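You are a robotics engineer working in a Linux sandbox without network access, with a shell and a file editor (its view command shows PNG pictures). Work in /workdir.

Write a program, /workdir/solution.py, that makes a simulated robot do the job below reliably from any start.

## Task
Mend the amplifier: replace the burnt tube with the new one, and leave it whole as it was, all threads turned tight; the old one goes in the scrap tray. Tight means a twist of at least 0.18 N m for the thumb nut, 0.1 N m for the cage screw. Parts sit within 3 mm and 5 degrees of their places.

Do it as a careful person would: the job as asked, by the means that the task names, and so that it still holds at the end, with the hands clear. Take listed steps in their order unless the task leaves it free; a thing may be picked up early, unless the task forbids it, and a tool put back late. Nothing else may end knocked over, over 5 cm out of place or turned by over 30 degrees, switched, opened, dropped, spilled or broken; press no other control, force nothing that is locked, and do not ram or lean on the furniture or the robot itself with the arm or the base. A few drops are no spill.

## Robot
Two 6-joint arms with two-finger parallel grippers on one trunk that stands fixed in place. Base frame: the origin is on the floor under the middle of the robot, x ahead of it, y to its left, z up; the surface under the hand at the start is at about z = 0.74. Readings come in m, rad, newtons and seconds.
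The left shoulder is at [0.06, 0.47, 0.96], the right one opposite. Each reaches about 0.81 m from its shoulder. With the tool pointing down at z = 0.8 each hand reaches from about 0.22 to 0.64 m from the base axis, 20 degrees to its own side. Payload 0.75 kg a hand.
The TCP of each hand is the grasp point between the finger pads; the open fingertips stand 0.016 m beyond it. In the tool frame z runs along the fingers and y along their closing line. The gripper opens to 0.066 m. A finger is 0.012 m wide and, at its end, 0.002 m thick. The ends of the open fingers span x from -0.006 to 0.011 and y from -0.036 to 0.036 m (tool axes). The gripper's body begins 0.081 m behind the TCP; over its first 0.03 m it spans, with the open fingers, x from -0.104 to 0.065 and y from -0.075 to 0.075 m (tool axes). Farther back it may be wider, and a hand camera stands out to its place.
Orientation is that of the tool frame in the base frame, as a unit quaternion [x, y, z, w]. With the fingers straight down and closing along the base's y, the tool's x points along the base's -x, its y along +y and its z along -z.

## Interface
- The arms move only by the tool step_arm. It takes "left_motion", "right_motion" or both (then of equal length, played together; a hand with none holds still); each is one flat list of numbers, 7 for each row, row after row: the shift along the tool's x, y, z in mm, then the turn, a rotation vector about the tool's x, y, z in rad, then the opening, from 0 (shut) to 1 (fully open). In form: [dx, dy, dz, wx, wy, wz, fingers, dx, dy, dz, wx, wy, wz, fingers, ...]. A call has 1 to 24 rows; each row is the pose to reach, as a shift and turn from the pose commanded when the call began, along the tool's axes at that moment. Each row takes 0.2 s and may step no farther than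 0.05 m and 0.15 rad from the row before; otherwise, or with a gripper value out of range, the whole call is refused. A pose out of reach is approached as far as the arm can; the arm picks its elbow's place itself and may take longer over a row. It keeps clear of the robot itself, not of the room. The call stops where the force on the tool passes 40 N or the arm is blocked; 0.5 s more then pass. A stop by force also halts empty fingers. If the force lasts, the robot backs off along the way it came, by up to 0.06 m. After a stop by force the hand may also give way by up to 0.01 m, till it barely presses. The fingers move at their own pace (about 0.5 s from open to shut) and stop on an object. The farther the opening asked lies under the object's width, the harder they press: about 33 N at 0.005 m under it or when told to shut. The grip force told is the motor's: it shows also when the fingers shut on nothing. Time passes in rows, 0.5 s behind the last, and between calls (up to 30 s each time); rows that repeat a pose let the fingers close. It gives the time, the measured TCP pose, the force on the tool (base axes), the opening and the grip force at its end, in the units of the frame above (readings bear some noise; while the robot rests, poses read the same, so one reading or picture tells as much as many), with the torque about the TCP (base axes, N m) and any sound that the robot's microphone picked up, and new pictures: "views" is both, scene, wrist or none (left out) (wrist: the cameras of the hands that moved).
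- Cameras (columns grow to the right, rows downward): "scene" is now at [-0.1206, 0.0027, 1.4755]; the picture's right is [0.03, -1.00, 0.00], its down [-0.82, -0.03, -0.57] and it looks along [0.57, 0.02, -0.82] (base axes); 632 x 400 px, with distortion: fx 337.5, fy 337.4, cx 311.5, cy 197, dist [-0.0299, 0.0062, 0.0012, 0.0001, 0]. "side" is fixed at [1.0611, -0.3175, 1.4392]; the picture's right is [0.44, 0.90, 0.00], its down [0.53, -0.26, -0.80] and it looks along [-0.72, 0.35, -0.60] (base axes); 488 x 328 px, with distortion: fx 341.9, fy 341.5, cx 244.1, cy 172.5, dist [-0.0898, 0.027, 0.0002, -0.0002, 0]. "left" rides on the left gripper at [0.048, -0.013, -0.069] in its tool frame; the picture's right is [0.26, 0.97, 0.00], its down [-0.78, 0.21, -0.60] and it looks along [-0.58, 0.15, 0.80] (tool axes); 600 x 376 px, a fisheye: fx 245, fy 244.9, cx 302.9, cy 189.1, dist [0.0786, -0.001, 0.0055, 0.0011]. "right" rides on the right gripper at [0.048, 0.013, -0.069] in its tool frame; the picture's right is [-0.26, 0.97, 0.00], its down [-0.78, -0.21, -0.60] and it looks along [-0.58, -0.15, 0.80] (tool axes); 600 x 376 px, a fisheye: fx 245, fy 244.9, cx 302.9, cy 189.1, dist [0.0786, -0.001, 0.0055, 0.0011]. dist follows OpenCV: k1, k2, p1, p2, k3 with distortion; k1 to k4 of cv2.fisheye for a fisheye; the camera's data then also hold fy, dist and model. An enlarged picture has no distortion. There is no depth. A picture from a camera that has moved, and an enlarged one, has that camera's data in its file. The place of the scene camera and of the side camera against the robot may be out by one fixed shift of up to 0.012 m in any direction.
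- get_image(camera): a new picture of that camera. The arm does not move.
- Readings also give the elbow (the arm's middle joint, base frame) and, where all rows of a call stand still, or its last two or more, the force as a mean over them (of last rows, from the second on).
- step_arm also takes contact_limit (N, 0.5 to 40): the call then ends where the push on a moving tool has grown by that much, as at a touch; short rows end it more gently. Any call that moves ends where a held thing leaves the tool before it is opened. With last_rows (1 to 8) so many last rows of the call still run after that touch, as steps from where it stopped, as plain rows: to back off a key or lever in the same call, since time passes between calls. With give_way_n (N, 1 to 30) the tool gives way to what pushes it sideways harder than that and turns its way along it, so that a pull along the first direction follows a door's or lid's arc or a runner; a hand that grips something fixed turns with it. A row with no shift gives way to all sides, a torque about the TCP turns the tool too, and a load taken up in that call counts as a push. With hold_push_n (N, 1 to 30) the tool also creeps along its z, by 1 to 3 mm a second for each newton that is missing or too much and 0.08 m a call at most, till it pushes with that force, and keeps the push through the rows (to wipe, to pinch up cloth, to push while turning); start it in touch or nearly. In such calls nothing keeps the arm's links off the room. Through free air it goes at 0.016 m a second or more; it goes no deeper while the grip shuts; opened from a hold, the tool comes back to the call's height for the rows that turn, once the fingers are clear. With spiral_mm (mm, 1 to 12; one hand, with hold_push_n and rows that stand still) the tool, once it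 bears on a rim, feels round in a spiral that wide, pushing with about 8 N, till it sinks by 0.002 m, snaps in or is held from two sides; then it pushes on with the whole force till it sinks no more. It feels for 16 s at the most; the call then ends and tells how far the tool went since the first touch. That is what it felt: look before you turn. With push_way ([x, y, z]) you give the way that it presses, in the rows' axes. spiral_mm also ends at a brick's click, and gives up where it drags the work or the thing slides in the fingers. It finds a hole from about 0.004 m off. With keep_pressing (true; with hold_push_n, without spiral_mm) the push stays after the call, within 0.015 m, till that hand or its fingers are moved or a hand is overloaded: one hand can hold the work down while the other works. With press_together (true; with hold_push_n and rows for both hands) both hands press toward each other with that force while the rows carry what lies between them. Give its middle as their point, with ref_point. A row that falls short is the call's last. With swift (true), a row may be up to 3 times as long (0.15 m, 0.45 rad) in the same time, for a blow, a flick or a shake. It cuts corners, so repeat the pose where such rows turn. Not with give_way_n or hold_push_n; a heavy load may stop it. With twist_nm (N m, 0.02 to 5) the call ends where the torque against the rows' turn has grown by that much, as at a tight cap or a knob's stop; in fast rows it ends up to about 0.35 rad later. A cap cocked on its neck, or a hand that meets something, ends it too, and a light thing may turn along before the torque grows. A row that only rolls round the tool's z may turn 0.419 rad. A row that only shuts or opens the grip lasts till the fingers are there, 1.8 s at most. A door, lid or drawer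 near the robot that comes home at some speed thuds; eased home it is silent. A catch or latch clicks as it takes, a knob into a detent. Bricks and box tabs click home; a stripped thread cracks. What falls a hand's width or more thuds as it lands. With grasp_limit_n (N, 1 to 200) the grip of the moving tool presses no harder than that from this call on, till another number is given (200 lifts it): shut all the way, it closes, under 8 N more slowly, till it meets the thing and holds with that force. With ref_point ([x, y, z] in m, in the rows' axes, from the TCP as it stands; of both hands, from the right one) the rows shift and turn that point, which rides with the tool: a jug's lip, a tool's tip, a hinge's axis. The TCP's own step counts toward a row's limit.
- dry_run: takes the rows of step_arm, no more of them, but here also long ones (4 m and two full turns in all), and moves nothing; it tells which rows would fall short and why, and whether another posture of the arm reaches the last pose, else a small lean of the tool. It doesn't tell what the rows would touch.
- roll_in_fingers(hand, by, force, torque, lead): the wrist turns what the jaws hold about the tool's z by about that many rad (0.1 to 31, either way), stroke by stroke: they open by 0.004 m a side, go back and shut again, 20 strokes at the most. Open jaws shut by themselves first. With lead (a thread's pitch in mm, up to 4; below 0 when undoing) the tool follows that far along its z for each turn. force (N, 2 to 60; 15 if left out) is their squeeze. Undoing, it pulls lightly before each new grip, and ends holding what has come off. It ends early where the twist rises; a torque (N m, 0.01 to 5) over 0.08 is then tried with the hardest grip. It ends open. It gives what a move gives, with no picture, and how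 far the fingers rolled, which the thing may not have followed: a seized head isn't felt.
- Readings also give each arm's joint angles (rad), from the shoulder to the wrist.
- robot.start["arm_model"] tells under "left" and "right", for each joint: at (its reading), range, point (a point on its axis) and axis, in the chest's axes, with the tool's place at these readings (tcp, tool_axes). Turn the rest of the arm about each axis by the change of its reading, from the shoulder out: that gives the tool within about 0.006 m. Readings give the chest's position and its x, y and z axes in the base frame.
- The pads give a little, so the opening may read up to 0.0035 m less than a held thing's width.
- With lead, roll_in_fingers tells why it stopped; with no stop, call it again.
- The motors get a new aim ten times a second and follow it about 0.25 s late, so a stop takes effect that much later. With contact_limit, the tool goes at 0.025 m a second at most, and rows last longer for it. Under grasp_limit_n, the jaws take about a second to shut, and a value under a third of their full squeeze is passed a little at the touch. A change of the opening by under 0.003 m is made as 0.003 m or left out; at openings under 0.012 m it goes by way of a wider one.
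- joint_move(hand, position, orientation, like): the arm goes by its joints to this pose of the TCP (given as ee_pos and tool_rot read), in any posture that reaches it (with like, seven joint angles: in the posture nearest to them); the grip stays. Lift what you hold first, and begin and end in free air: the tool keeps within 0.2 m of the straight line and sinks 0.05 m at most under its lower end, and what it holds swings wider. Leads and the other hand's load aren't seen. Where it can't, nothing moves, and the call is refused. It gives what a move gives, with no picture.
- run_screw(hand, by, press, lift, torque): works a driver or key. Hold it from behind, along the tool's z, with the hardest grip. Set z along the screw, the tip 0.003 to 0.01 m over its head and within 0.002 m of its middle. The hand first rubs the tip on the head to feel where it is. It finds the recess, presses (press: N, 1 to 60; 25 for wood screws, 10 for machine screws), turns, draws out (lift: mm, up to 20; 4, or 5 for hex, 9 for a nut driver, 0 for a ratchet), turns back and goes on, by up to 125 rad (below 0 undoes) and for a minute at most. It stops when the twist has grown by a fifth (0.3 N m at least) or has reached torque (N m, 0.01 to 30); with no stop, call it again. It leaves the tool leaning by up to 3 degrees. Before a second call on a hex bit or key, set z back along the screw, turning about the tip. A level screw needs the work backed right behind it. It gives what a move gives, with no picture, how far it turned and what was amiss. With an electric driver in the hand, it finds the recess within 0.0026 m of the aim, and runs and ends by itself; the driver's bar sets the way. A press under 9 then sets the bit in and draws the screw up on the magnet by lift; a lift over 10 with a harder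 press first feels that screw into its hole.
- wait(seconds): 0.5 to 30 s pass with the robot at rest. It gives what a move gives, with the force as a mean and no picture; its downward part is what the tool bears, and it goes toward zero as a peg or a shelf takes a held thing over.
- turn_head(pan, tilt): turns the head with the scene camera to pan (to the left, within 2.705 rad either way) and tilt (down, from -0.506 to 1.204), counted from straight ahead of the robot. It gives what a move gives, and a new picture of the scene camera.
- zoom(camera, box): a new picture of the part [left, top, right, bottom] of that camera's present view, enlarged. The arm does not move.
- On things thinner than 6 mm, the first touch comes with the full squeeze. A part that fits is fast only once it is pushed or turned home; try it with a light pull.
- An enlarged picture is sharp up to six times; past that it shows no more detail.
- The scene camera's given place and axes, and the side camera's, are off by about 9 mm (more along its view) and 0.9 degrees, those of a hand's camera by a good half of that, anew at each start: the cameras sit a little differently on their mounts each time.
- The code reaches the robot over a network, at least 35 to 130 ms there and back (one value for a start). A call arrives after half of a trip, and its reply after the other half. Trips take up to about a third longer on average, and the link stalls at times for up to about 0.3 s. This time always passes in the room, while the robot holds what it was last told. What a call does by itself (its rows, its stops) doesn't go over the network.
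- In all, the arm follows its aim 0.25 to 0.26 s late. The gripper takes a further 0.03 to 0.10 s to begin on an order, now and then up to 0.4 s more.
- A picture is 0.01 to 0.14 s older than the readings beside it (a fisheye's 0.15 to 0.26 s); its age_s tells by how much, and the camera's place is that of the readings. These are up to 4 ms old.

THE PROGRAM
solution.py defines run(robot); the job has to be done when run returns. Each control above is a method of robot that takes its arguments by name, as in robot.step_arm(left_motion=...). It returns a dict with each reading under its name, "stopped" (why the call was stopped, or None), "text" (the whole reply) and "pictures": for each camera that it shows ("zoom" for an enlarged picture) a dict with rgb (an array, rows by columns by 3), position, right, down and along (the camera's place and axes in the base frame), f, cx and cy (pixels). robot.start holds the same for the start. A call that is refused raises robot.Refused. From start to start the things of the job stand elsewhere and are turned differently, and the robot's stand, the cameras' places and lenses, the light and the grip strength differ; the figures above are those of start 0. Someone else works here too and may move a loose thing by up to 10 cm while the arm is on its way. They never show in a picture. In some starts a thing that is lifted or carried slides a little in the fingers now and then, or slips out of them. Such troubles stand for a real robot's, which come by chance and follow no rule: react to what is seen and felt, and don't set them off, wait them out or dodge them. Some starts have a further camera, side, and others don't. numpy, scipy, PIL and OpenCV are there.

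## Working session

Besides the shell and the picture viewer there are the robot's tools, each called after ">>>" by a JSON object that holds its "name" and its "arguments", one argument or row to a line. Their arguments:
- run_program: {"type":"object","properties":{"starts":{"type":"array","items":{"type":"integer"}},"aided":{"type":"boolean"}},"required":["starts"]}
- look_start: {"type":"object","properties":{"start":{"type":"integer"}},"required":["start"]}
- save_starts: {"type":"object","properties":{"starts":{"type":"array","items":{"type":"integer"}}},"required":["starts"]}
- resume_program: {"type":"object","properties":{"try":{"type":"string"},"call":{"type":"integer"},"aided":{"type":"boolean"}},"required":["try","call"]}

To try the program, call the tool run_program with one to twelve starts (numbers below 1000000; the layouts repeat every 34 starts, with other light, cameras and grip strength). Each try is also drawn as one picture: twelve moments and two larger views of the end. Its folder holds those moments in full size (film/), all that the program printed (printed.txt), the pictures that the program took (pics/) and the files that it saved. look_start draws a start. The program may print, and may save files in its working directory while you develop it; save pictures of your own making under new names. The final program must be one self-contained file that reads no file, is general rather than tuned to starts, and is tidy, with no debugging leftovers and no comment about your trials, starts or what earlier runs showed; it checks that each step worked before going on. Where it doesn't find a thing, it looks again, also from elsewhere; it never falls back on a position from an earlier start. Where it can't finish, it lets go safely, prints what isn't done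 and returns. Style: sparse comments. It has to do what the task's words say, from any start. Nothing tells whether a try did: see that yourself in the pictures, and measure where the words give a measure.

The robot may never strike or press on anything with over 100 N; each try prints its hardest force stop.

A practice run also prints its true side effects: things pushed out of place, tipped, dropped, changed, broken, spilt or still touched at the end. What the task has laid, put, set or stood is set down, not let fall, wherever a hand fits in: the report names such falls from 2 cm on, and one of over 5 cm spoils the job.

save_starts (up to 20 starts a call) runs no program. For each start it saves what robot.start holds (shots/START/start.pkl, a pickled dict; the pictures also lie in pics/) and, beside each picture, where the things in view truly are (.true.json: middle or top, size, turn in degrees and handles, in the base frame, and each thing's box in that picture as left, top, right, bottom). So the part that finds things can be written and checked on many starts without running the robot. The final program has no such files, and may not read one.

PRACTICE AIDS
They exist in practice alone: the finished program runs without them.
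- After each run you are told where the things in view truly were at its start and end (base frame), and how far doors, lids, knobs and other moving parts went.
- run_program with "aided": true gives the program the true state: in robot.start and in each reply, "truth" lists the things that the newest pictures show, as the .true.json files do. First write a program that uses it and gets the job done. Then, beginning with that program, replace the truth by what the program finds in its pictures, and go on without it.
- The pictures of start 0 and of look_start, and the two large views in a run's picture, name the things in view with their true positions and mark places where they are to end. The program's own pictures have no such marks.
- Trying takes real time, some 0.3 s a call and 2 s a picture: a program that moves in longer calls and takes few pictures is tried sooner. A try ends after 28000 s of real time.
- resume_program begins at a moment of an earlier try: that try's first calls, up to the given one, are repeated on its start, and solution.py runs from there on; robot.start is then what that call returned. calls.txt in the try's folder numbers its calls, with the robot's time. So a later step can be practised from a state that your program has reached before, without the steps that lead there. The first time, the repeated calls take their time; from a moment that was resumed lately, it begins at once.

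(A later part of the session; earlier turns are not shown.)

>>> {"name": "run_program", "arguments": {
  "starts": [655,656,657,658,659,660,661,662,663,664,665,666]
}}

```text
start 655: the program ran to its end; ended at 1333 s after 744 calls; force stops 0; side effects: none; picture: runs/108_start655/film.png
truly, at the start (base frame, m): tube retainer bar middle [0.409, 0.034, 0.879], turned -90.0 degrees; tube cage middle [0.409, 0.01, 0.873], turned -90.0 degrees; rectifier tube middle [0.409, -0.056, 0.838], turned -90.0 degrees; tube middle [0.409, -0.002, 0.842], turned -90.0 degrees; tube middle [0.227, -0.098, 0.755], turned -34.0 degrees; thumb nut middle [0.409, 0.034, 0.893], turned -90.0 degrees; cage screw middle [0.409, 0.118, 0.916], turned -90.0 degrees; cage screw middle [0.409, -0.098, 0.916], turned -90.0 degrees; burnt tube middle [0.409, 0.07, 0.842], turned -90.0 degrees; scrap top [0.537, -0.37, 0.744], turned -99.0 degrees; tube power amplifier middle [0.445, 0.01, 0.829], turned -90.0 degrees; cross screwdriver middle [0.506, -0.21, 0.755], turned 29.0 degrees; scrap tray middle [0.537, -0.37, 0.756], turned -99.0 degrees
truly, at the end (base frame, m): tube retainer bar middle [0.409, 0.034, 0.879], turned -90.0 degrees; tube cage middle [0.409, 0.009, 0.873], turned -90.0 degrees; rectifier tube middle [0.409, -0.056, 0.838], turned -90.0 degrees; tube middle [0.409, -0.002, 0.842], turned -90.0 degrees; tube middle [0.409, 0.07, 0.842], turned -90.0 degrees; thumb nut middle [0.409, 0.034, 0.893], turned -38.0 degrees; cage screw middle [0.409, 0.118, 0.916], turned 31.0 degrees; cage screw middle [0.409, -0.098, 0.916], turned 25.0 degrees; burnt tube middle [0.531, -0.37, 0.76], turned -140.0 degrees; scrap top [0.535, -0.371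, 0.744], turned -100.0 degrees; scrap tray middle [0.535, -0.371, 0.756], turned -100.0 degrees; cross screwdriver middle [0.506, -0.21, 0.755], turned 29.0 degrees
The amplifier is mended.

start 656: the program ran to its end; ended at 1426 s after 761 calls; force stops 0; side effects: none; picture: runs/108_start656/film.png
truly, at the start (base frame, m): tube retainer bar middle [0.359, -0.016, 0.879], turned -90.0 degrees; tube cage middle [0.359, -0.04, 0.873], turned -90.0 degrees; rectifier tube middle [0.359, -0.106, 0.838], turned -90.0 degrees; tube middle [0.359, -0.052, 0.842], turned -90.0 degrees; tube middle [0.292, -0.389, 0.755], turned -19.0 degrees; thumb nut middle [0.359, -0.016, 0.893], turned -90.0 degrees; cage screw middle [0.359, 0.068, 0.916], turned -90.0 degrees; cage screw middle [0.359, -0.148, 0.916], turned -90.0 degrees; burnt tube middle [0.359, 0.02, 0.842], turned -90.0 degrees; scrap top [0.521, -0.415, 0.744], turned -70.0 degrees; tube power amplifier middle [0.395, -0.04, 0.829], turned -90.0 degrees; cross screwdriver middle [0.396, -0.254, 0.755], turned -9.0 degrees
truly, at the end (base frame, m): tube retainer bar middle [0.359, -0.016, 0.879], turned -90.0 degrees; tube cage middle [0.359, -0.04, 0.873], turned -90.0 degrees; rectifier tube middle [0.359, -0.106, 0.838], turned -90.0 degrees; tube middle [0.359, -0.052, 0.842], turned -90.0 degrees; tube middle [0.359, 0.02, 0.842], turned -90.0 degrees; thumb nut middle [0.359, -0.016, 0.893], turned -6.0 degrees; cage screw middle [0.359, 0.068, 0.916], turned 40.0 degrees; cage screw middle [0.359, -0.148, 0.916], turned 39.0 degrees; burnt tube middle [0.517, -0.416, 0.76], turned -159.0 degrees; scrap top [0.521, -0.415, 0.744], turned -70.0 degrees; cross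 screwdriver middle [0.396, -0.254, 0.755], turned -9.0 degrees; scrap tray middle [0.521, -0.415, 0.756], turned -70.0 degrees
take the retainer bar off: something is in the way of the fingers
The amplifier is mended.

start 657: the program ran to its end; ended at 1269 s after 704 calls; force stops 0; side effects: none; picture: runs/108_start657/film.png
truly, at the start (base frame, m): tube retainer bar middle [0.409, -0.016, 0.879], turned -90.0 degrees; tube cage middle [0.409, -0.04, 0.873], turned -90.0 degrees; rectifier tube middle [0.409, -0.106, 0.838], turned -90.0 degrees; tube middle [0.409, -0.052, 0.842], turned -90.0 degrees; tube middle [0.284, -0.078, 0.755], turned 104.0 degrees; thumb nut middle [0.409, -0.016, 0.893], turned -90.0 degrees; cage screw middle [0.409, 0.068, 0.916], turned -90.0 degrees; burnt tube middle [0.409, 0.02, 0.842], turned -90.0 degrees; scrap top [0.415, -0.411, 0.744], turned -58.0 degrees; cross screwdriver middle [0.46, -0.255, 0.755], turned 0.0 degrees; tube power amplifier middle [0.445, -0.04, 0.829], turned -90.0 degrees; scrap tray middle [0.415, -0.411, 0.756], turned -58.0 degrees
truly, at the end (base frame, m): tube retainer bar middle [0.41, -0.015, 0.879], turned -91.0 degrees; tube cage middle [0.409, -0.04, 0.873], turned -90.0 degrees; rectifier tube middle [0.409, -0.106, 0.838], turned -90.0 degrees; tube middle [0.409, -0.052, 0.842], turned -90.0 degrees; tube middle [0.409, 0.02, 0.842], turned -91.0 degrees; thumb nut middle [0.409, -0.016, 0.893], turned -20.0 degrees; cage screw middle [0.409, 0.068, 0.916], turned 39.0 degrees; cage screw middle [0.409, -0.148, 0.916], turned 43.0 degrees; burnt tube middle [0.41, -0.411, 0.76], turned -152.0 degrees; scrap top [0.415, -0.411, 0.744], turned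 -58.0 degrees; scrap tray middle [0.415, -0.411, 0.756], turned -58.0 degrees; cross screwdriver middle [0.46, -0.255, 0.755], turned 0.0 degrees
The amplifier is mended.

start 658: the program ran to its end; ended at 1608 s after 942 calls; force stops 0; side effects: none; picture: runs/108_start658/film.png
truly, at the start (base frame, m): tube retainer bar middle [0.409, 0.034, 0.879], turned -90.0 degrees; tube cage middle [0.409, 0.01, 0.873], turned -90.0 degrees; rectifier tube middle [0.409, -0.056, 0.838], turned -90.0 degrees; tube middle [0.409, -0.002, 0.842], turned -90.0 degrees; tube middle [0.274, -0.127, 0.755], turned -114.0 degrees; thumb nut middle [0.409, 0.034, 0.893], turned -90.0 degrees; cage screw middle [0.409, 0.118, 0.916], turned -90.0 degrees; cage screw middle [0.409, -0.098, 0.916], turned -90.0 degrees; burnt tube middle [0.409, 0.07, 0.842], turned -90.0 degrees; scrap top [0.507, -0.362, 0.744], turned -111.0 degrees; tube power amplifier middle [0.445, 0.01, 0.829], turned -90.0 degrees; cross screwdriver middle [0.464, -0.204, 0.755], turned 10.0 degrees
truly, at the end (base frame, m): tube retainer bar middle [0.408, 0.034, 0.879], turned -89.0 degrees; tube cage middle [0.409, 0.01, 0.873], turned -90.0 degrees; rectifier tube middle [0.409, -0.056, 0.838], turned -90.0 degrees; tube middle [0.409, -0.002, 0.842], turned -90.0 degrees; tube middle [0.409, 0.07, 0.842], turned -90.0 degrees; thumb nut middle [0.409, 0.034, 0.893], turned -36.0 degrees; cage screw middle [0.409, 0.118, 0.916], turned 21.0 degrees; cage screw middle [0.409, -0.098, 0.916], turned 14.0 degrees; burnt tube middle [0.501, -0.368, 0.76], turned -132.0 degrees; scrap top [0.507, -0.362, 0.744], turned -111.0 degrees; scrap tray middle [0.507, -0.362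, 0.756], turned -111.0 degrees; cross screwdriver middle [0.464, -0.204, 0.755], turned 10.0 degrees
plug the new tube in: the left hand cannot reach [0.279 0.04  1.029]
The amplifier is mended.

start 659: the program ran to its end; ended at 1256 s after 684 calls; force stops 0; side effects: none; picture: runs/108_start659/film.png
truly, at the start (base frame, m): tube retainer bar middle [0.359, 0.084, 0.879], turned -90.0 degrees; tube cage middle [0.359, 0.06, 0.873], turned -90.0 degrees; rectifier tube middle [0.359, -0.006, 0.838], turned -90.0 degrees; tube middle [0.359, 0.048, 0.842], turned -90.0 degrees; tube middle [0.294, -0.343, 0.755], turned 71.0 degrees; thumb nut middle [0.359, 0.084, 0.893], turned -90.0 degrees; cage screw middle [0.359, 0.168, 0.916], turned -90.0 degrees; cage screw middle [0.359, -0.048, 0.916], turned -90.0 degrees; burnt tube middle [0.359, 0.12, 0.842], turned -90.0 degrees; scrap top [0.478, -0.328, 0.744], turned -68.0 degrees; tube power amplifier middle [0.395, 0.06, 0.829], turned -90.0 degrees; cross screwdriver middle [0.472, -0.178, 0.755], turned -21.0 degrees; scrap tray middle [0.478, -0.328, 0.756], turned -68.0 degrees; leaflet middle [0.642, 0.117, 0.873], turned -101.0 degrees
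truly, at the end (base frame, m): tube retainer bar middle [0.358, 0.084, 0.879], turned -90.0 degrees; tube cage middle [0.359, 0.06, 0.873], turned -90.0 degrees; rectifier tube middle [0.359, -0.006, 0.838], turned -90.0 degrees; tube middle [0.359, 0.048, 0.842], turned -90.0 degrees; tube middle [0.359, 0.12, 0.842], turned -91.0 degrees; thumb nut middle [0.359, 0.084, 0.893], turned -13.0 degrees; cage screw middle [0.359, 0.168, 0.916], turned 35.0 degrees; cage screw middle [0.359, -0.048, 0.916], turned 23.0 degrees; burnt tube middle [0.473, -0.327, 0.76], turned -137.0 degrees; scrap top [0.478, -0.328, 0.744], turned -68.0 degrees; scrap tray middle [0.478, -0.328, 0.756], turned -68.0 degrees; cross screwdriver middle [0.472, -0.178, 0.755], turned -21.0 degrees; medium diffuser block middle [0.53, -0.585, 0.778], turned 95.0 degrees; tube power amplifier middle [0.395, 0.06, 0.829], turned -90.0 degrees
The amplifier is mended.

start 660: the program ran to its end; ended at 1484 s after 813 calls; force stops 0; side effects: none; picture: runs/108_start660/film.png
truly, at the start (base frame, m): tube retainer bar middle [0.459, 0.084, 0.879], turned -90.0 degrees; tube cage middle [0.459, 0.06, 0.873], turned -90.0 degrees; rectifier tube middle [0.459, -0.006, 0.838], turned -90.0 degrees; tube middle [0.459, 0.048, 0.842], turned -90.0 degrees; tube middle [0.388, -0.091, 0.755], turned 53.0 degrees; thumb nut middle [0.459, 0.084, 0.893], turned -90.0 degrees; cage screw middle [0.459, 0.168, 0.916], turned -90.0 degrees; burnt tube middle [0.459, 0.12, 0.842], turned -90.0 degrees; scrap top [0.575, -0.272, 0.744], turned -108.0 degrees; cross screwdriver middle [0.529, -0.148, 0.755], turned 0.0 degrees; tube power amplifier middle [0.495,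 0.06, 0.829], turned -90.0 degrees; scrap tray middle [0.575, -0.272, 0.756], turned -108.0 degrees
truly, at the end (base frame, m): tube retainer bar middle [0.459, 0.084, 0.879], turned -90.0 degrees; tube cage middle [0.459, 0.06, 0.873], turned -90.0 degrees; rectifier tube middle [0.459, -0.006, 0.838], turned -90.0 degrees; tube middle [0.459, 0.048, 0.842], turned -90.0 degrees; tube middle [0.459, 0.12, 0.842], turned -89.0 degrees; thumb nut middle [0.459, 0.084, 0.893], turned 0.0 degrees; cage screw middle [0.459, 0.168, 0.916], turned 38.0 degrees; cage screw middle [0.459, -0.048, 0.916], turned 9.0 degrees; burnt tube middle [0.573, -0.271, 0.76], turned 118.0 degrees; scrap top [0.575, -0.272, 0.744], turned -108.0 degrees; scrap tray middle [0.575, -0.272, 0.756], turned -108.0 degrees; cross screwdriver middle [0.529, -0.148, 0.755], turned 0.0 degrees
The amplifier is mended.

start 661: the program ran to its end; ended at 636 s after 346 calls; force stops 0; side effects: none; picture: runs/108_start661/film.png
truly, at the start (base frame, m): tube retainer bar middle [0.459, 0.134, 0.879], turned -90.0 degrees; tube cage middle [0.459, 0.11, 0.873], turned -90.0 degrees; rectifier tube middle [0.459, 0.044, 0.838], turned -90.0 degrees; tube middle [0.459, 0.098, 0.842], turned -90.0 degrees; tube middle [0.34, -0.2, 0.789], turned -90.0 degrees; thumb nut middle [0.459, 0.134, 0.893], turned -90.0 degrees; cage screw middle [0.459, 0.218, 0.916], turned -90.0 degrees; burnt tube middle [0.459, 0.17, 0.842], turned -90.0 degrees; scrap top [0.525, -0.256, 0.744], turned -147.0 degrees; cross screwdriver middle [0.516, -0.078, 0.755], turned -6.0 degrees; tube power amplifier middle [0.495, 0.11, 0.829], turned -90.0 degrees; scrap tray middle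 [0.525, -0.256, 0.756], turned -147.0 degrees
truly, at the end (base frame, m): tube retainer bar middle [0.299, 0.15, 0.746], turned -90.0 degrees; tube cage middle [0.464, 0.48, 0.817], turned 0.0 degrees; rectifier tube middle [0.459, 0.044, 0.838], turned -90.0 degrees; tube middle [0.459, 0.098, 0.842], turned -90.0 degrees; tube middle [0.355, -0.303, 0.755], turned 90.0 degrees; thumb nut middle [0.417, 0.345, 0.748], turned -34.0 degrees; cage screw middle [0.356, 0.48, 0.86], turned 134.0 degrees; cage screw middle [0.572, 0.481, 0.86], turned 151.0 degrees; burnt tube middle [0.522, -0.256, 0.76], turned 108.0 degrees; scrap top [0.525, -0.256, 0.744], turned -147.0 degrees; scrap tray middle [0.525, -0.256, 0.756], turned -147.0 degrees; cross screwdriver middle [0.516, -0.078, 0.755], turned -6.0 degrees; medium diffuser block middle [0.63, -0.535, 0.778], turned 95.0 degrees; short diffuser block middle [0.73, -0.45, 0.753], turned 90.0 degrees; low diffuser block middle [0.63, -0.62, 0.765], turned 89.0 degrees; tall diffuser block middle [0.73, -0.535, 0.791], turned 94.0 degrees
plug the new tube in: the right hand cannot reach [ 0.368 -0.3    0.988]
plug the new tube in: the right hand cannot reach [ 0.403 -0.299  0.988]
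plug the new tube in: the right hand cannot reach [ 0.438 -0.297  0.846]
plug the new tube in: the right hand cannot reach [ 0.438 -0.297  0.846]
plug the new tube in: the right hand cannot reach [ 0.438 -0.297  0.846]
plug the new tube in: the right hand cannot reach [ 0.438 -0.297  0.846]
draw back: the right hand cannot reach [ 0.438 -0.297  0.846]
clear the hands: the right hand cannot reach [ 0.403 -0.299  1.018]
clear the hands: the right hand cannot reach [ 0.438 -0.297  0.846]
clear the hands: the right hand cannot reach [ 0.438 -0.297  0.846]
clear the hands: the right hand cannot reach [ 0.438 -0.297  0.846]
clear the hands: the right hand cannot reach [ 0.438 -0.297  0.846]
clear the hands: the right hand cannot reach [ 0.438 -0.297  0.846]
Not done: plug the new tube in; see whether the amplifier has moved; put the retainer bar back; put the thumb nut back; tighten the thumb nut; see whether the amplifier has moved; put the cage back; tighten the left cage screw; tighten the right cage screw

start 662: the program ran to its end; ended at 1244 s after 700 calls; force stops 0; side effects: none; picture: runs/108_start662/film.png
truly, at the start (base frame, m): tube retainer bar middle [0.359, 0.084, 0.879], turned -90.0 degrees; tube cage middle [0.359, 0.06, 0.873], turned -90.0 degrees; rectifier tube middle [0.359, -0.006, 0.838], turned -90.0 degrees; tube middle [0.359, 0.048, 0.842], turned -90.0 degrees; tube middle [0.358, -0.355, 0.755], turned -57.0 degrees; thumb nut middle [0.359, 0.084, 0.893], turned -90.0 degrees; cage screw middle [0.359, 0.168, 0.916], turned -90.0 degrees; cage screw middle [0.359, -0.048, 0.916], turned -90.0 degrees; burnt tube middle [0.359, 0.12, 0.842], turned -90.0 degrees; scrap top [0.498, -0.292, 0.744], turned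 -91.0 degrees; tube power amplifier middle [0.395, 0.06, 0.829], turned -90.0 degrees; scrap tray middle [0.498, -0.292, 0.756], turned -91.0 degrees; cross screwdriver middle [0.523, -0.145, 0.755], turned -8.0 degrees
truly, at the end (base frame, m): tube retainer bar middle [0.358, 0.084, 0.879], turned -91.0 degrees; tube cage middle [0.359, 0.06, 0.873], turned -90.0 degrees; rectifier tube middle [0.359, -0.006, 0.838], turned -90.0 degrees; tube middle [0.359, 0.048, 0.842], turned -90.0 degrees; tube middle [0.359, 0.12, 0.842], turned -90.0 degrees; thumb nut middle [0.359, 0.084, 0.893], turned -95.0 degrees; cage screw middle [0.359, 0.168, 0.916], turned 26.0 degrees; cage screw middle [0.359, -0.048, 0.916], turned 25.0 degrees; burnt tube middle [0.492, -0.294, 0.76], turned 128.0 degrees; scrap top [0.498, -0.292, 0.744], turned -91.0 degrees; scrap tray middle [0.498, -0.292, 0.756], turned -91.0 degrees; medium diffuser block middle [0.53, -0.585, 0.778], turned 95.0 degrees; cross screwdriver middle [0.523, -0.145, 0.755], turned -8.0 degrees; tube power amplifier middle [0.395, 0.06, 0.829], turned -90.0 degrees
The amplifier is mended.

start 663: the program ran to its end; ended at 1549 s after 894 calls; force stops 0; side effects: none; picture: runs/108_start663/film.png
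truly, at the start (base frame, m): tube retainer bar middle [0.409, 0.034, 0.879], turned -90.0 degrees; tube cage middle [0.409, 0.01, 0.873], turned -90.0 degrees; rectifier tube middle [0.409, -0.056, 0.838], turned -90.0 degrees; tube middle [0.409, -0.002, 0.842], turned -90.0 degrees; tube middle [0.379, -0.359, 0.755], turned -6.0 degrees; thumb nut middle [0.409, 0.034, 0.893], turned -90.0 degrees; cage screw middle [0.409, 0.118, 0.916], turned -90.0 degrees; burnt tube middle [0.409, 0.07, 0.842], turned -90.0 degrees; scrap top [0.507, -0.367, 0.744], turned -100.0 degrees; tube power amplifier middle [0.445, 0.01, 0.829], turned -90.0 degrees; cross screwdriver middle [0.438, -0.215, 0.755], turned -15.0 degrees
truly, at the end (base frame, m): tube retainer bar middle [0.41, 0.034, 0.879], turned -90.0 degrees; tube cage middle [0.409, 0.01, 0.873], turned -90.0 degrees; rectifier tube middle [0.409, -0.056, 0.838], turned -90.0 degrees; tube middle [0.409, -0.002, 0.842], turned -90.0 degrees; tube middle [0.409, 0.07, 0.842], turned -90.0 degrees; thumb nut middle [0.409, 0.034, 0.893], turned -58.0 degrees; cage screw middle [0.409, 0.118, 0.916], turned 20.0 degrees; cage screw middle [0.409, -0.098, 0.916], turned 27.0 degrees; burnt tube middle [0.505, -0.368, 0.76], turned -128.0 degrees; scrap top [0.507, -0.367, 0.744], turned -100.0 degrees; cross screwdriver middle [0.438, -0.215, 0.755], turned -15.0 degrees; scrap tray middle [0.507, -0.367, 0.756], turned -100.0 degrees
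take the thumb nut off: something has slipped out of the left hand
take the thumb nut off: something has slipped out of the left hand
The amplifier is mended.

start 664: the program ran to its end; ended at 1478 s after 834 calls; force stops 0; side effects: none; picture: runs/108_start664/film.png
truly, at the start (base frame, m): tube retainer bar middle [0.359, -0.016, 0.879], turned -90.0 degrees; tube cage middle [0.359, -0.04, 0.873], turned -90.0 degrees; rectifier tube middle [0.359, -0.106, 0.838], turned -90.0 degrees; tube middle [0.359, -0.052, 0.842], turned -90.0 degrees; tube middle [0.336, -0.348, 0.755], turned 165.0 degrees; thumb nut middle [0.359, -0.016, 0.893], turned -90.0 degrees; cage screw middle [0.359, 0.068, 0.916], turned -90.0 degrees; cage screw middle [0.359, -0.148, 0.916], turned -90.0 degrees; burnt tube middle [0.359, 0.02, 0.842], turned -90.0 degrees; scrap top [0.47, -0.396, 0.744], turned -77.0 degrees; tube power amplifier middle [0.395, -0.04, 0.829], turned -90.0 degrees; cross screwdriver middle [0.418, -0.268, 0.755], turned -4.0 degrees; scrap tray middle [0.47, -0.396, 0.756], turned -77.0 degrees
truly, at the end (base frame, m): tube retainer bar middle [0.36, -0.016, 0.879], turned -90.0 degrees; tube cage middle [0.359, -0.04, 0.873], turned -90.0 degrees; rectifier tube middle [0.359, -0.106, 0.838], turned -90.0 degrees; tube middle [0.359, -0.052, 0.842], turned -90.0 degrees; tube middle [0.359, 0.02, 0.842], turned -91.0 degrees; thumb nut middle [0.359, -0.016, 0.893], turned -15.0 degrees; cage screw middle [0.359, 0.068, 0.916], turned 40.0 degrees; cage screw middle [0.359, -0.148, 0.916], turned 27.0 degrees; burnt tube middle [0.466, -0.395, 0.759], turned 125.0 degrees; scrap top [0.47, -0.396, 0.744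], turned -77.0 degrees; cross screwdriver middle [0.418, -0.268, 0.755], turned -4.0 degrees; scrap tray middle [0.47, -0.396, 0.756], turned -77.0 degrees; tube power amplifier middle [0.395, -0.04, 0.829], turned -90.0 degrees
The amplifier is mended.

start 665: the program ran to its end; ended at 1261 s after 705 calls; force stops 0; side effects: none; picture: runs/108_start665/film.png
truly, at the start (base frame, m): tube retainer bar middle [0.409, 0.034, 0.879], turned -90.0 degrees; tube cage middle [0.409, 0.01, 0.873], turned -90.0 degrees; rectifier tube middle [0.409, -0.056, 0.838], turned -90.0 degrees; tube middle [0.409, -0.002, 0.842], turned -90.0 degrees; tube middle [0.358, -0.361, 0.755], turned 5.0 degrees; thumb nut middle [0.409, 0.034, 0.893], turned -90.0 degrees; cage screw middle [0.409, 0.118, 0.916], turned -90.0 degrees; burnt tube middle [0.409, 0.07, 0.842], turned -90.0 degrees; scrap top [0.469, -0.36, 0.744], turned -92.0 degrees; cross screwdriver middle [0.445, -0.214, 0.755], turned 4.0 degrees
truly, at the end (base frame, m): tube retainer bar middle [0.41, 0.033, 0.879], turned -91.0 degrees; tube cage middle [0.409, 0.01, 0.873], turned -90.0 degrees; rectifier tube middle [0.409, -0.056, 0.838], turned -90.0 degrees; tube middle [0.409, -0.002, 0.842], turned -90.0 degrees; tube middle [0.409, 0.07, 0.842], turned -90.0 degrees; thumb nut middle [0.409, 0.034, 0.893], turned -9.0 degrees; cage screw middle [0.409, 0.118, 0.916], turned 38.0 degrees; cage screw middle [0.409, -0.098, 0.916], turned 31.0 degrees; burnt tube middle [0.465, -0.36, 0.76], turned 136.0 degrees; scrap top [0.469, -0.36, 0.744], turned -92.0 degrees; scrap tray middle [0.469, -0.36, 0.756], turned -92.0 degrees; cross screwdriver middle [0.445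, -0.214, 0.755], turned 4.0 degrees
take the retainer bar off: something is in the way of the fingers
take the retainer bar off: something is in the way of the fingers
The amplifier is mended.

start 666: the program ran to its end; ended at 1307 s after 710 calls; force stops 0; side effects: none; picture: runs/108_start666/film.png
truly, at the start (base frame, m): tube retainer bar middle [0.359, 0.084, 0.879], turned -90.0 degrees; tube cage middle [0.359, 0.06, 0.873], turned -90.0 degrees; rectifier tube middle [0.359, -0.006, 0.838], turned -90.0 degrees; tube middle [0.359, 0.048, 0.842], turned -90.0 degrees; tube middle [0.32, -0.17, 0.755], turned 139.0 degrees; thumb nut middle [0.359, 0.084, 0.893], turned -90.0 degrees; cage screw middle [0.359, 0.168, 0.916], turned -90.0 degrees; cage screw middle [0.359, -0.048, 0.916], turned -90.0 degrees; burnt tube middle [0.359, 0.12, 0.842], turned -90.0 degrees; scrap top [0.441, -0.322, 0.744], turned -108.0 degrees; tube power amplifier middle [0.395, 0.06, 0.829], turned -90.0 degrees; cross screwdriver middle [0.478, -0.132, 0.755], turned 2.0 degrees; scrap tray middle [0.441, -0.322, 0.756], turned -108.0 degrees
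truly, at the end (base frame, m): tube retainer bar middle [0.36, 0.084, 0.879], turned -90.0 degrees; tube cage middle [0.359, 0.06, 0.873], turned -90.0 degrees; rectifier tube middle [0.359, -0.006, 0.838], turned -90.0 degrees; tube middle [0.359, 0.048, 0.842], turned -90.0 degrees; tube middle [0.359, 0.12, 0.842], turned -88.0 degrees; thumb nut middle [0.359, 0.084, 0.893], turned -102.0 degrees; cage screw middle [0.359, 0.168, 0.916], turned 46.0 degrees; cage screw middle [0.359, -0.048, 0.916], turned 39.0 degrees; burnt tube middle [0.434, -0.322, 0.76], turned 151.0 degrees; scrap top [0.441, -0.322, 0.744], turned -108.0 degrees; scrap tray middle [0.441, -0.322, 0.756], turned -108.0 degrees; medium diffuser block middle [0.53, -0.585, 0.778], turned 95.0 degrees; cross screwdriver middle [0.478, -0.132, 0.755], turned 2.0 degrees; tube power amplifier middle [0.395, 0.06, 0.829], turned -90.0 degrees
put the thumb nut back: the fingers did not get hold
The amplifier is mended.
```

View /workdir/runs/108_start661/film.png

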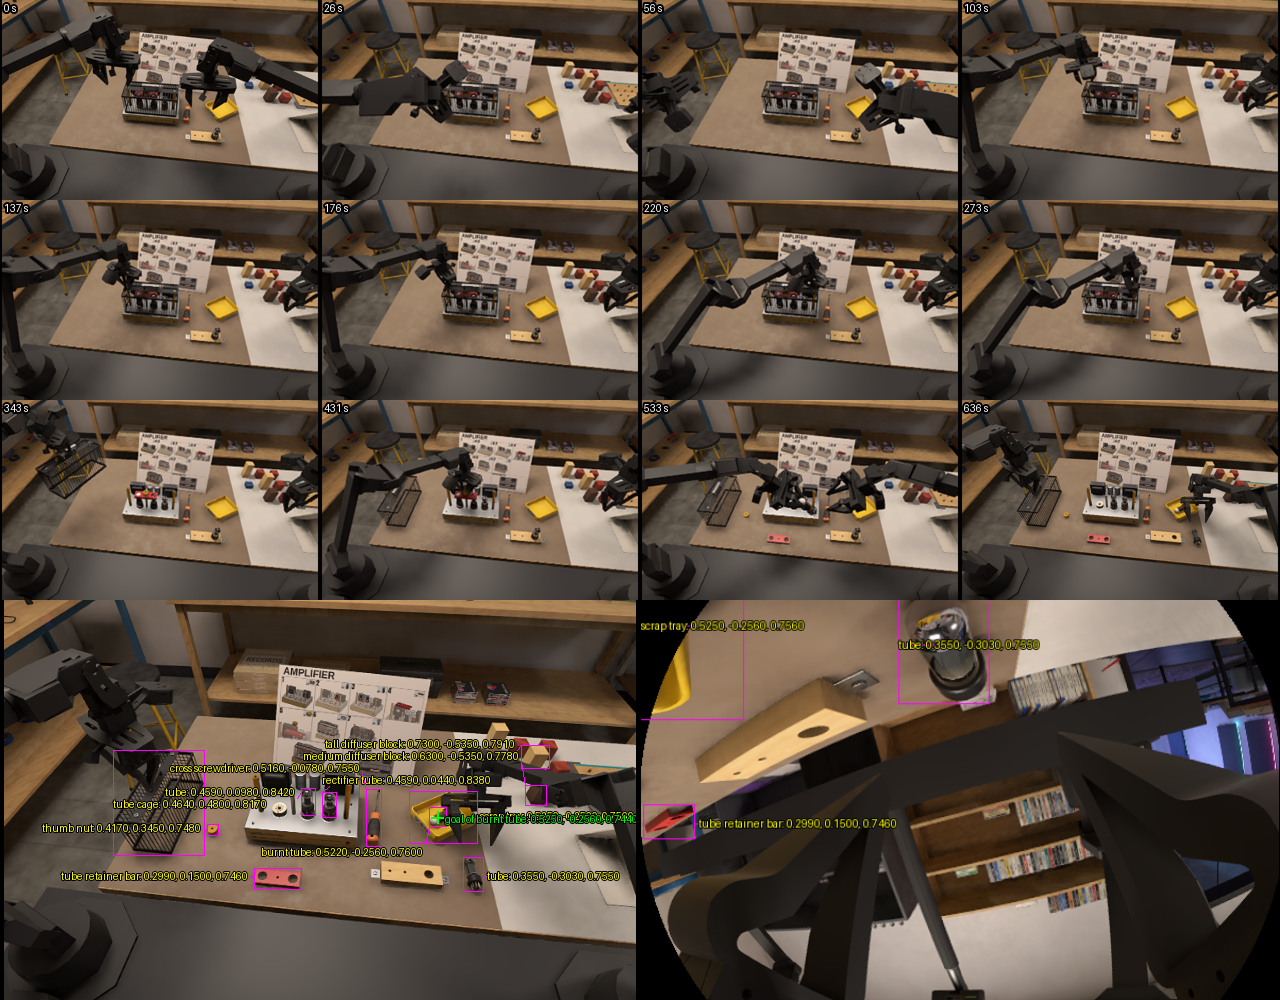

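```bash
cd /workdir; ls runs/108_start661 runs/108_start661/pics | tail -22; tail -45 runs/108_start661/calls.txt | cut -c1-170
```

```text
310_left.json
310_left.png
312_left.json
312_left.png
325_zoom.json
325_zoom.png
327_zoom.json
327_zoom.png
336_right.json
336_right.png
342_right.json
342_right.png
347_zoom.json
347_zoom.png
351_right.json
351_right.png
353_right.json
353_right.png
355_right.json
355_right.png
356_zoom.json
356_zoom.png
302 565.3 s step_arm
303 566.9 s step_arm
304 567.6 s step_arm
305 572.5 s step_arm
306 572.5 s zoom
307 576.2 s step_arm
308 577.2 s step_arm
309 582.6 s step_arm
310 582.6 s get_image
311 584.6 s step_arm
312 584.7 s get_image
313 586.7 s step_arm
314 586.7 s get_image
315 588.9 s zoom
316 589.5 s dry_run
317 590.5 s step_arm
318 595.4 s step_arm
319 597.2 s step_arm
320 599.2 s step_arm
321 600.1 s step_arm
322 601.7 s step_arm
323 603.0 s dry_run
324 608.4 s step_arm
325 613.8 s step_arm
326 615.6 s step_arm
327 619.2 s step_arm
328 620.1 s step_arm
329 621.7 s step_arm
330 622.9 s step_arm
331 623.8 s step_arm
332 624.6 s step_arm
333 626.0 s step_arm
334 626.9 s step_arm
335 627.6 s step_arm
336 628.4 s step_arm
337 629.2 s step_arm
338 630.0 s step_arm
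339 630.8 s step_arm
340 631.5 s step_arm
341 632.3 s step_arm
342 633.1 s step_arm
343 633.9 s step_arm
344 634.6 s step_arm
345 635.4 s step_arm
346 636.2 s step_arm
```

```bash
cd /workdir && sed -n '/def pull_tube/,/def steps/p' src/g_job.py
```

```text
    def pull_tube(self):
        arm, socket = self.left, self.deck @ SOCKETS[self.burnt]
        self.grasp(arm, socket @ self.seat_grip(), socket, GLASS, 0.034, 0.012)
        start = arm.pose
        for force in (8, 14, 20, 26, 32):
            arm.push(-force, hold=1)
            if (arm.pose - start)[2, 3] > 0.005:
                break
        else:
            arm.push(0)
            arm.let_go(GLASS + 0.012)
            raise Trouble('the tube does not come out')
        self.plugged = False
        arm.go(arm.raised(start, 0.06), step=0.012)

    def present(self, arm):
        """Carry the held tube to where it changes hands."""
        pose = MEETING @ inv(spun(arm.held, -X if arm is self.left else Z))
        arm.travel(pose, 1.02, step=0.02, hold=1)

    def see_tube(self, shape, guess, views, shifts, turns, grain=0.3):
        """A fit whose y is toward the first camera; the tube keeps the roll of the guess."""
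        start = spun(guess, views[0].eye - guess[:3, 3])
        # The discs inside the glass look like the rim of the base, so the search sets out from several heights.
        fits = [fit(shape, start @ shift(0, 0, up * MM), views, (*shifts[:2], 3), turns, grain) for up in np.arange(2 - shifts[2], shifts[2], 4)]
        pose, merit = max(fits, key=lambda found: found[1] - 4 * abs((inv(start) @ found[0])[1, 3]))
        return spun(pose, guess[:3, 1]), merit

    def side_view(self, tube):
        return self.cell.zoom(self.right, apply(tube, Z * 0.016), 0.05)

    def base_grip(self, tube, back=0.0):
        return spun(tube, MEETING[:3, 1]) @ SIDE_GRIP @ shift(0, 0, -back)

    def take_by_base(self):
        """The right hand takes hold of the tube that the left one presents."""
        arm, giver = self.right, self.left
        tube, views = giver.pose @ giver.held, []
        arm.set_grip(OPEN)
        for back, reach in ((0.075, 14), (0.04, 4)):
            pose = self.base_grip(tube, back)
            arm.travel(pose, 1.03 if norm((pose - arm.pose)[:3, 3]) > 0.08 else 0, hold=2)
            views.append(self.side_view(tube))
            tube, merit = self.see_tube(tube_foot_shape, tube, views[::-1], (reach, reach / 2, reach), (0, reach / 2, 0))
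        if merit < 0.25:
            raise Trouble('the tube is not in the left hand')
        arm.go(self.base_grip(tube), step=0.015)
        arm.hover(self.base_grip(tube), within=1.2 * MM)
        arm.set_grip(0)
        if not arm.holds(BASE):
            raise Trouble('the right hand did not get hold')
        arm.held = inv(arm.pose) @ tube
        arm.held[1, 3] = 0

    def withdraw(self, arm, back=0.05):
        arm.set_grip(OPEN)
        arm.go(arm.pose @ shift(0, 0, -back), step=0.015, hold=1)

    def hand_to_right(self):
        """Pass the left hand's tube on, or lay it down for the right hand if it is held crosswise."""
        if abs(self.left.held[2, 2]) < 0.85:
            self.lay_down(self.left)
        else:
            self.present(self.left)
            self.take_by_base()
            self.withdraw(self.left)
        self.rest(self.left)

    def bring_down(self, arm, spots, boxes):
        """Lower a hand's tube till it lies at one of some level poses."""
        hand, ways = hand_points(arm.width + 0.011), []
        held = spun(arm.held, Z) @ shift(0, 0, 0.03)
        for spot in spots:
            for pitch in np.radians([0, -12, 12, -24, 24]):
                for roll in np.radians(range(-45, 46, 15)):
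                    pose = spot @ frame(rot(Y * (1.62 + pitch)) @ rot(Z * (roll - np.pi / 2))) @ inv(held)
                    points = apply(pose, np.vstack([apply(arm.held, TUBE_POINTS), hand]))
                    up = spot[2, 3] - points[:, 2].min()
                    ways.append((up + 0.004 * abs(roll) - 2 * min(clearance(points + Z * up, boxes), 0.01), moved(pose, Z * up)))
        pose = self.first_possible(arm, ways)
        if pose is None:
            raise Trouble(f'the {arm.side} hand cannot lay the tube there')
        arm.travel(arm.raised(pose, 0.05), HIGH, step=0.02)
        arm.hover(moved(pose, Z * 0.036), within=2.5 * MM)
        if arm.lower(pose, 0.003) > 0.012:
            arm.go(arm.raised(pose, 0.06))
            raise Trouble('something is in the way of the tube')

    def lay_down(self, arm):
        """Lay a hand's tube on bare table, within the right hand's reach."""
        table = self.tables[arm] if arm is self.right else self.table_in(self.survey(self.right), TABLE)
        boxes, shoulders = self.obstacles(arm), np.array([own.chain.points[1, :2] for own in (arm, self.right)])

        def cost(pose, room):
            free = clearance(apply(pose, np.outer((-0.044, 0, 0.044), X)), boxes)
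            amiss = [0.035 - room, 0.06 - free, norm(pose[:2, 3] - shoulders).max() - 0.55]
            return 0.3 * norm(pose[:2, 3] - (0.36, -0.34)) - min(room, 0.06) + 4 * np.clip(amiss, 0, None).sum()

        spots = sorted(table.free_spots(88, 30, np.arange(8) * np.pi / 4, 0.006), key=lambda spot: cost(*spot))
        self.bring_down(arm, [spot for spot, _ in spots[:24]], boxes)
        self.cell.fallen = arm.pose @ arm.held
        arm.let_go(arm.width + 0.011, 0.05)

    def first_possible(self, arm, ways):
        """Of some costs and poses near the table, the cheapest pose that the hand can take, or None."""
        asked = 0
        for _, pose in sorted(ways, key=lambda way: way[0]):
            if asked < 60 and all(arm.reaches(moved(pose, Z * up)) for up in (0, 0.05)):
                asked += 1
                if arm.allowed(pose):
                    return pose
        return None

    def locate_tray(self):
        """The tray as it stands now, seen past the tube in the right hand."""
        arm = self.right
        see = lambda views: find_tray(self.table_in(views, TABLE + 0.032), views)
        tray, merit = see(self.views[arm])
        if merit > 0.35:
            yaw = heading(tray[:3, 3] - arm.chain.points[1]) - np.pi / 2
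            arm.travel(arm.leaned(frame(down(yaw), tray[:3, 3] + Z * 0.21) @ shift(0.01, -0.14, 0)), HIGH, hold=2)
            tray, merit = see([self.cell.look(arm)])
        if merit < 0.45:
            tray, merit = see(self.survey(arm))
        if merit < 0.35:
            raise Trouble('the scrap tray is not in sight')
        return tray

    def scrap_tube(self):
        arm, tray = self.right, self.locate_tray()
        rim = [box(tray, size, np.multiply(middle, (s, s, 1))) for s in (1, -1) for size, middle in (((6, 140, 32), (52, 0, -16)), ((110, 6, 32), (0, 67, -16)))]
        spots = [tray @ flat_pose(0, y, -0.028, yaw) for yaw in np.arange(12) * np.pi / 6 for y in (0, 0.014, -0.014)]
        self.bring_down(arm, spots, rim + self.obstacles(arm))
        view = self.cell.look(arm)
        floor = apply(tray, np.mgrid[-0.046:0.047:0.004, -0.062:0.063:0.004, -0.028:-0.027].reshape(3, -1).T)
        uv = view.project(floor[view.inside(view.project(floor)) & ~view.hides(floor)])
        _, green, blue = np.log(view.sample(view.rgb, uv) + 14.0).T
        note('yellow', len(uv), np.percentile(green - blue - self.tables[arm].tint[1], [10, 30, 50, 90]))
        if np.mean(green - blue - self.tables[arm].tint[1] > 0.25) < 0.7:
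            arm.go(arm.raised(arm.pose, 0.06))
            raise Trouble('the scrap tray is not under the tube')
        arm.let_go(BASE + 0.01, 0.05)

    def look_at(self, point, height):
        """Wide pictures round a spot, by the left hand only if it is too far for the right one."""
        far = norm((point - self.right.chain.points[1])[:2]) > 0.64 and point[1] > 0
        self.rest(self.right if far else self.left)
        return self.look_about(self.left if far else self.right, point, height)

    def locate_tube(self, skip):
        """A loose tube, checked by a close look: the hand that saw it, its pose and a map; skip tells where not to look in a map."""
        fallen, plan, refuted = self.cell.fallen, self.tables[self.right], []
        arms = [self.right] + [self.left] * (fallen is not None)
        area = np.any([norm(plan.xy - arm.chain.points[1, :2]) < 0.68 for arm in arms], 0)
        area &= distances(plan.points(TABLE + 0.015), self.obstacles(self.right)) > 0.005
        views = self.views[self.right] if fallen is None else self.look_at(fallen[:3, 3], 0.96)
        for attempt in range(6 + 2 * len(arms)):
            if attempt and attempt % 2 == 0:
                views, refuted = self.survey(arms[(attempt // 2 - 1) % len(arms)]), refuted * (attempt != 6)
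            allowed = np.all([area] + [norm(plan.xy - spot) > 0.03 for spot in refuted], 0)
            table = self.table_in(views, TABLE + 0.015)
            guess = find_tube(table, views, allowed & ~skip(table))[0]
            for _ in range(2 * (guess is not None)):
                spot = apply(guess, Z * 0.03)
                refuted.append(spot[:2])
                close = self.look_at(spot, 0.93)
                arm, table = close[0].owner, self.table_in(close, TABLE + 0.015)
                guess, merit = find_tube(table, close, allowed & ~skip(table) & (norm(plan.xy - spot[:2]) < 0.14))
                note('close', merit)
                if guess is None:
                    break
                if norm((apply(guess, Z * 0.03) - spot)[:2]) < 0.04:
                    sharp = [self.cell.zoom(arm, apply(guess, Z * 0.03), 0.055)]
                    if merit + fit(tube_shape, guess, sharp, (2, 2, 2), (2, 2, 0), 0.3)[1] > 0.68:
                        return arm, guess, table
                    break
        raise Trouble('the tube is not in sight')

    def tube_grips(self, arm, tube, table):
        """Costs and poses of a hand on a loose tube: across its base, or else on its glass."""
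        axis = apply(tube, np.outer(np.linspace(-0.01, 0.07, 17), Z))[:, :2]
        apart = norm(table.xy[:, :, None] - axis).min(-1)
        tall = (table.yellow > 0.4) | (table.red > 0.3) | ((table.bright < -0.45) & (table.red + table.yellow < -0.1) & (apart > 0.028))
        heights = TABLE + ndimage.maximum_filter(np.maximum(0.02 * (table.yellow > 0.08), 0.033 * tall) * ~table.amp, 2)
        boxes, ways = self.obstacles(arm), []
        other = apply(END_GRIP, hand_points(0.045))
        for site, width, extra in ((0.0, BASE, 0.0), (0.034, GLASS, 0.012)):
            hand = hand_points(width + 0.012)
            for pitch in np.radians([0, -15, 15, -30, 30, -50]):
                for flip in (0, np.pi):
                    grip = shift(0, 0, site) @ SIDE_GRIP @ about(PADS, Y * pitch) @ about(PADS, Z * flip)
                    if not site and norm(apply(grip, hand)[:, None] - apply(frame(rot(Z * np.pi / 2)), other)).min() < 0.015:
                        continue
                    for roll in np.radians(range(-180, 180, 12)):
                        for back in (0, 0.004, 0.007):
                            pose = spun(tube, -Z) @ frame(rot(Z * roll)) @ grip @ shift(0, 0, -back)
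                            if pose[2, 2] < -0.62:
                                points = apply(pose, hand)
                                crowding = max(0, (table.at(heights, points) - points[:, 2]).max() + 0.002) + max(0, 0.01 - clearance(points, boxes))
                                ways.append((3 * crowding + extra + 0.3 * back + 0.006 * norm(pose[:2, 2]) + 0.0003 * flip, pose))
        return ways

    def take_up(self, arm, tube, table):
        """Lift a loose tube; tells whether the hand holds it by its base."""
        pose = self.first_possible(arm, self.tube_grips(arm, tube, table))
        if pose is None:
            raise Trouble(f'the {arm.side} hand cannot get at the tube')
        width = BASE if apply(inv(tube) @ pose, PADS)[2] < 0.025 else GLASS
        note('grip', width, np.degrees(pose[:2, 2]).round(1), (inv(tube) @ pose)[:3].round(3).tolist())
        self.grasp(arm, pose, tube, width, 0.034, 0.012, 1.5 * MM)
        arm.go(moved(arm.pose, Z * 0.03), step=0.008, hold=1)
        return width == BASE

    def pick_tube(self):
        """Get the new tube into the right hand, by its base."""
        for _ in range(4):
            arm, tube, table = self.locate_tube(lambda table: table.tray)
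            if self.take_up(arm, tube, table) and arm is self.right:
                return
            self.lay_down(arm)
        raise Trouble('the base of the new tube is out of reach')

    def take_by_top(self, grip=None):
        """The left hand takes over the tube that the right one presents."""
        arm, giver = self.left, self.right
        tube, views = giver.pose @ giver.held, []
        arm.set_grip(OPEN)
        away = spun(tube, MEETING[:3, 0]) @ END_GRIP @ shift(0, 0, -0.045)
        if norm((arm.pose - away)[:3, 3]) > 0.06:
            arm.travel(away, 1.05)
        else:
            arm.go(arm.rolled(away, arm.q[5]))
        for roll in arm.three_rolls():
            arm.roll(roll, hold=1)
            views.append(self.cell.zoom(arm, apply(tube, Z * 0.04), 0.045))
        seen, merit = self.see_tube(tube_shape, tube, views, (10, 10, 10), (8, 8, 0), 0.5)
        if merit < 0.35:
            raise Trouble('the tube is not in the right hand')
        # Views from above tell little of the distance, so that is mostly taken from the other hand, which yields a little.
        tube = seen @ shift(0, 0, -0.7 * (inv(tube) @ seen)[2, 3] - 0.0025)
        pose = arm.rolled(tube @ END_GRIP @ shift(0.003, 0, 0), arm.q[5]) @ shift(-0.003, 0, 0) if grip is None else tube @ grip
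        arm.roll(arm.need(pose)[5])
        arm.go(pose, step=0.015)
        arm.hover(pose, within=1.0 * MM)
        arm.set_grip(0)
        if not arm.holds(GLASS):
            raise Trouble('the left hand did not get hold')
        arm.held = inv(arm.pose) @ tube
        self.withdraw(giver, 0.045)

    def inspect_tube(self):
        """Turn the left hand's tube before the right camera to learn how it sits and where its key line is."""
        arm, rows, misses, line = self.left, [], [], np.zeros(180)
        outward = ring(1 / MM, 0, count=180)[:, :3]
        wall = 0.0167 * outward + Z * np.linspace(0.0025, 0.0145, 9)[:, None, None]
        for roll in np.linspace(2.62, -2.62, 6) * (1 if arm.q[5] > 0 else -1):
            arm.roll(roll, hold=2)
            guess = arm.pose @ arm.held
            view = self.side_view(guess)
            tube, merit = self.see_tube(tube_foot_shape, guess, [view], (8, 4, 12), (0, 8, 0))
            if merit > 0.3:
                local, front = inv(guess) @ tube, unit(apply(inv(tube), view.eye) * [1, 1, 0])
                across = np.cross(Z, front)
                rows.append([*across[:2], 1])
                misses.append([local[:3, 3] @ across, local[:3, 2] @ across, local[2, 3]])
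                strip = np.log(view.sample(view.grey, view.project(apply(tube, wall))) + 14)
                lighter = np.sort(strip - np.maximum(np.roll(strip, 8, 1), np.roll(strip, -8, 1)), 0)[1]
                line += (lighter - 0.35).clip(0) * (outward @ front - 0.45).clip(0)
        if len(rows) < 5 or not line.any():
            raise Trouble('the key line of the tube is not in sight')
        offset, slant, _ = np.linalg.lstsq(rows, misses, rcond=None)[0].T
        note('misses', (np.array(misses) * 1000).round(1).tolist(), offset * 1000, np.degrees(slant), line.argmax() * 2, line[line > 0])
        key = (line * (outward @ outward[line.argmax()] > 0.96)) @ outward
        arm.held = arm.held @ spun(frame(rot(swing(Z, [*slant[:2], 1])), (*offset[:2], np.median(misses, 0)[2])), -key)

    def settle_tube(self):
        """Take the left hand's tube anew till it is seen to sit so that it can be plugged in."""
        for _ in range(4):
            self.inspect_tube()
            held = self.left.held
            note('room', self.seat_room(inv(held)), np.degrees(norm(held[:2, 2])), apply(held, Z * 0.048))
            if self.seat_room(inv(held)) > 0.005 and norm(held[:2, 2]) < 0.06 and norm(apply(held, Z * 0.048) - (0.003, 0, 0.014)) < 0.007:
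                return
            self.left.roll(self.left.need(spun(self.left.pose, MEETING[:3, 0]))[5])
            self.take_by_base()
            self.withdraw(self.left, 0.045)
            self.take_by_top(self.seat_grip())
        raise Trouble('the new tube does not sit well in the fingers')

    def plug_tube(self):
        """Push the left hand's tube into the socket; tells whether it snapped home."""
        arm, socket = self.left, self.deck @ SOCKETS[self.burnt]
        pose, foot = socket @ inv(arm.held), arm.held[:3, 3]
        self.rest(self.right)
        arm.travel(moved(pose, Z * 0.05), HIGH, step=0.02)
        self.cell.snapped = False
        if self.insert(arm, pose, foot, 0.014) < 0.0085:
            for force in (9, 12, 15, 18, 21, 24):
                if self.cell.snapped:
                    break
                arm.push(force, foot, hold=1)
                if self.cell.cut:
                    break
        self.plugged = self.cell.snapped
        if self.plugged:
            arm.push(0, foot)
            arm.let_go(GLASS + 0.012, 0.06)
        else:
            arm.go(moved(pose, Z * 0.05), step=0.008)
        return self.plugged

    def key_turn(self):
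        """How far the head camera sees the plugged tube turned from the socket's mark."""
        socket = self.head_error @ self.deck @ SOCKETS[self.burnt]
        for _ in range(2):
            seen, merit = fit(tube_key_shape, socket, [self.cell.zoom(None, apply(socket, Z * 0.01), 0.05)], (6, 6, 0), (0, 0, 12), 0.25)
            if merit > 0.6:
                break
            self.rest(self.left)
        note('key', np.degrees(gap(socket, seen)[5]), merit)
        return gap(socket, seen)[5] * (merit > 0.45)

    def scrap_burnt(self):
        for _ in range(3):
            if self.right.held is None and self.left.held is None:
                if self.cell.fallen is None or self.tube_tops()[self.burnt] > 0.8 * self.white:
                    self.pull_tube()
                else:
                    views = self.views[self.right]
                    new = find_tube(self.table_in(views, TABLE + 0.015), views, True)[0]
                    arm, tube, table = self.locate_tube(lambda table: norm(table.xy - apply(new, Z * 0.03)[:2]) < 0.025)
                    if table.at(table.tray * 1.0, apply(tube, Z * 0.03)[None])[0] > 0.5:
                        return
                    self.take_up(arm, tube, table)
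            if self.left.held is not None:
                self.hand_to_right()
            if self.right.held is not None:
                return self.scrap_tube()
        raise Trouble("the burnt tube is out of the right hand's reach")

    def fit_new(self):
        left, right = self.left, self.right
        if not self.plugged:
            # A tube that the left hand could not take over may sit askew, so it is picked up afresh.
            if right.held is not None:
                self.lay_down(right)
            if left.held is not None:
                self.hand_to_right()
            if right.held is None:
                self.pick_tube()
            self.present(right)
            self.take_by_top()
            self.settle_tube()
        for _ in range(5):
            if self.plugged or self.plug_tube():
                turn = self.key_turn()
                if abs(turn) < np.radians(2.8):
                    return
                self.pull_tube()
                left.held = left.held @ frame(rot(Z * turn))
            else:
                self.present(left)
                right.travel(self.base_grip(left.pose @ left.held, 0.045), 1.03)
                self.settle_tube()
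        raise Trouble('the new tube does not go into its socket the right way')

    # ------------------------------------------------------------ the whole job

    def steps(self):
```

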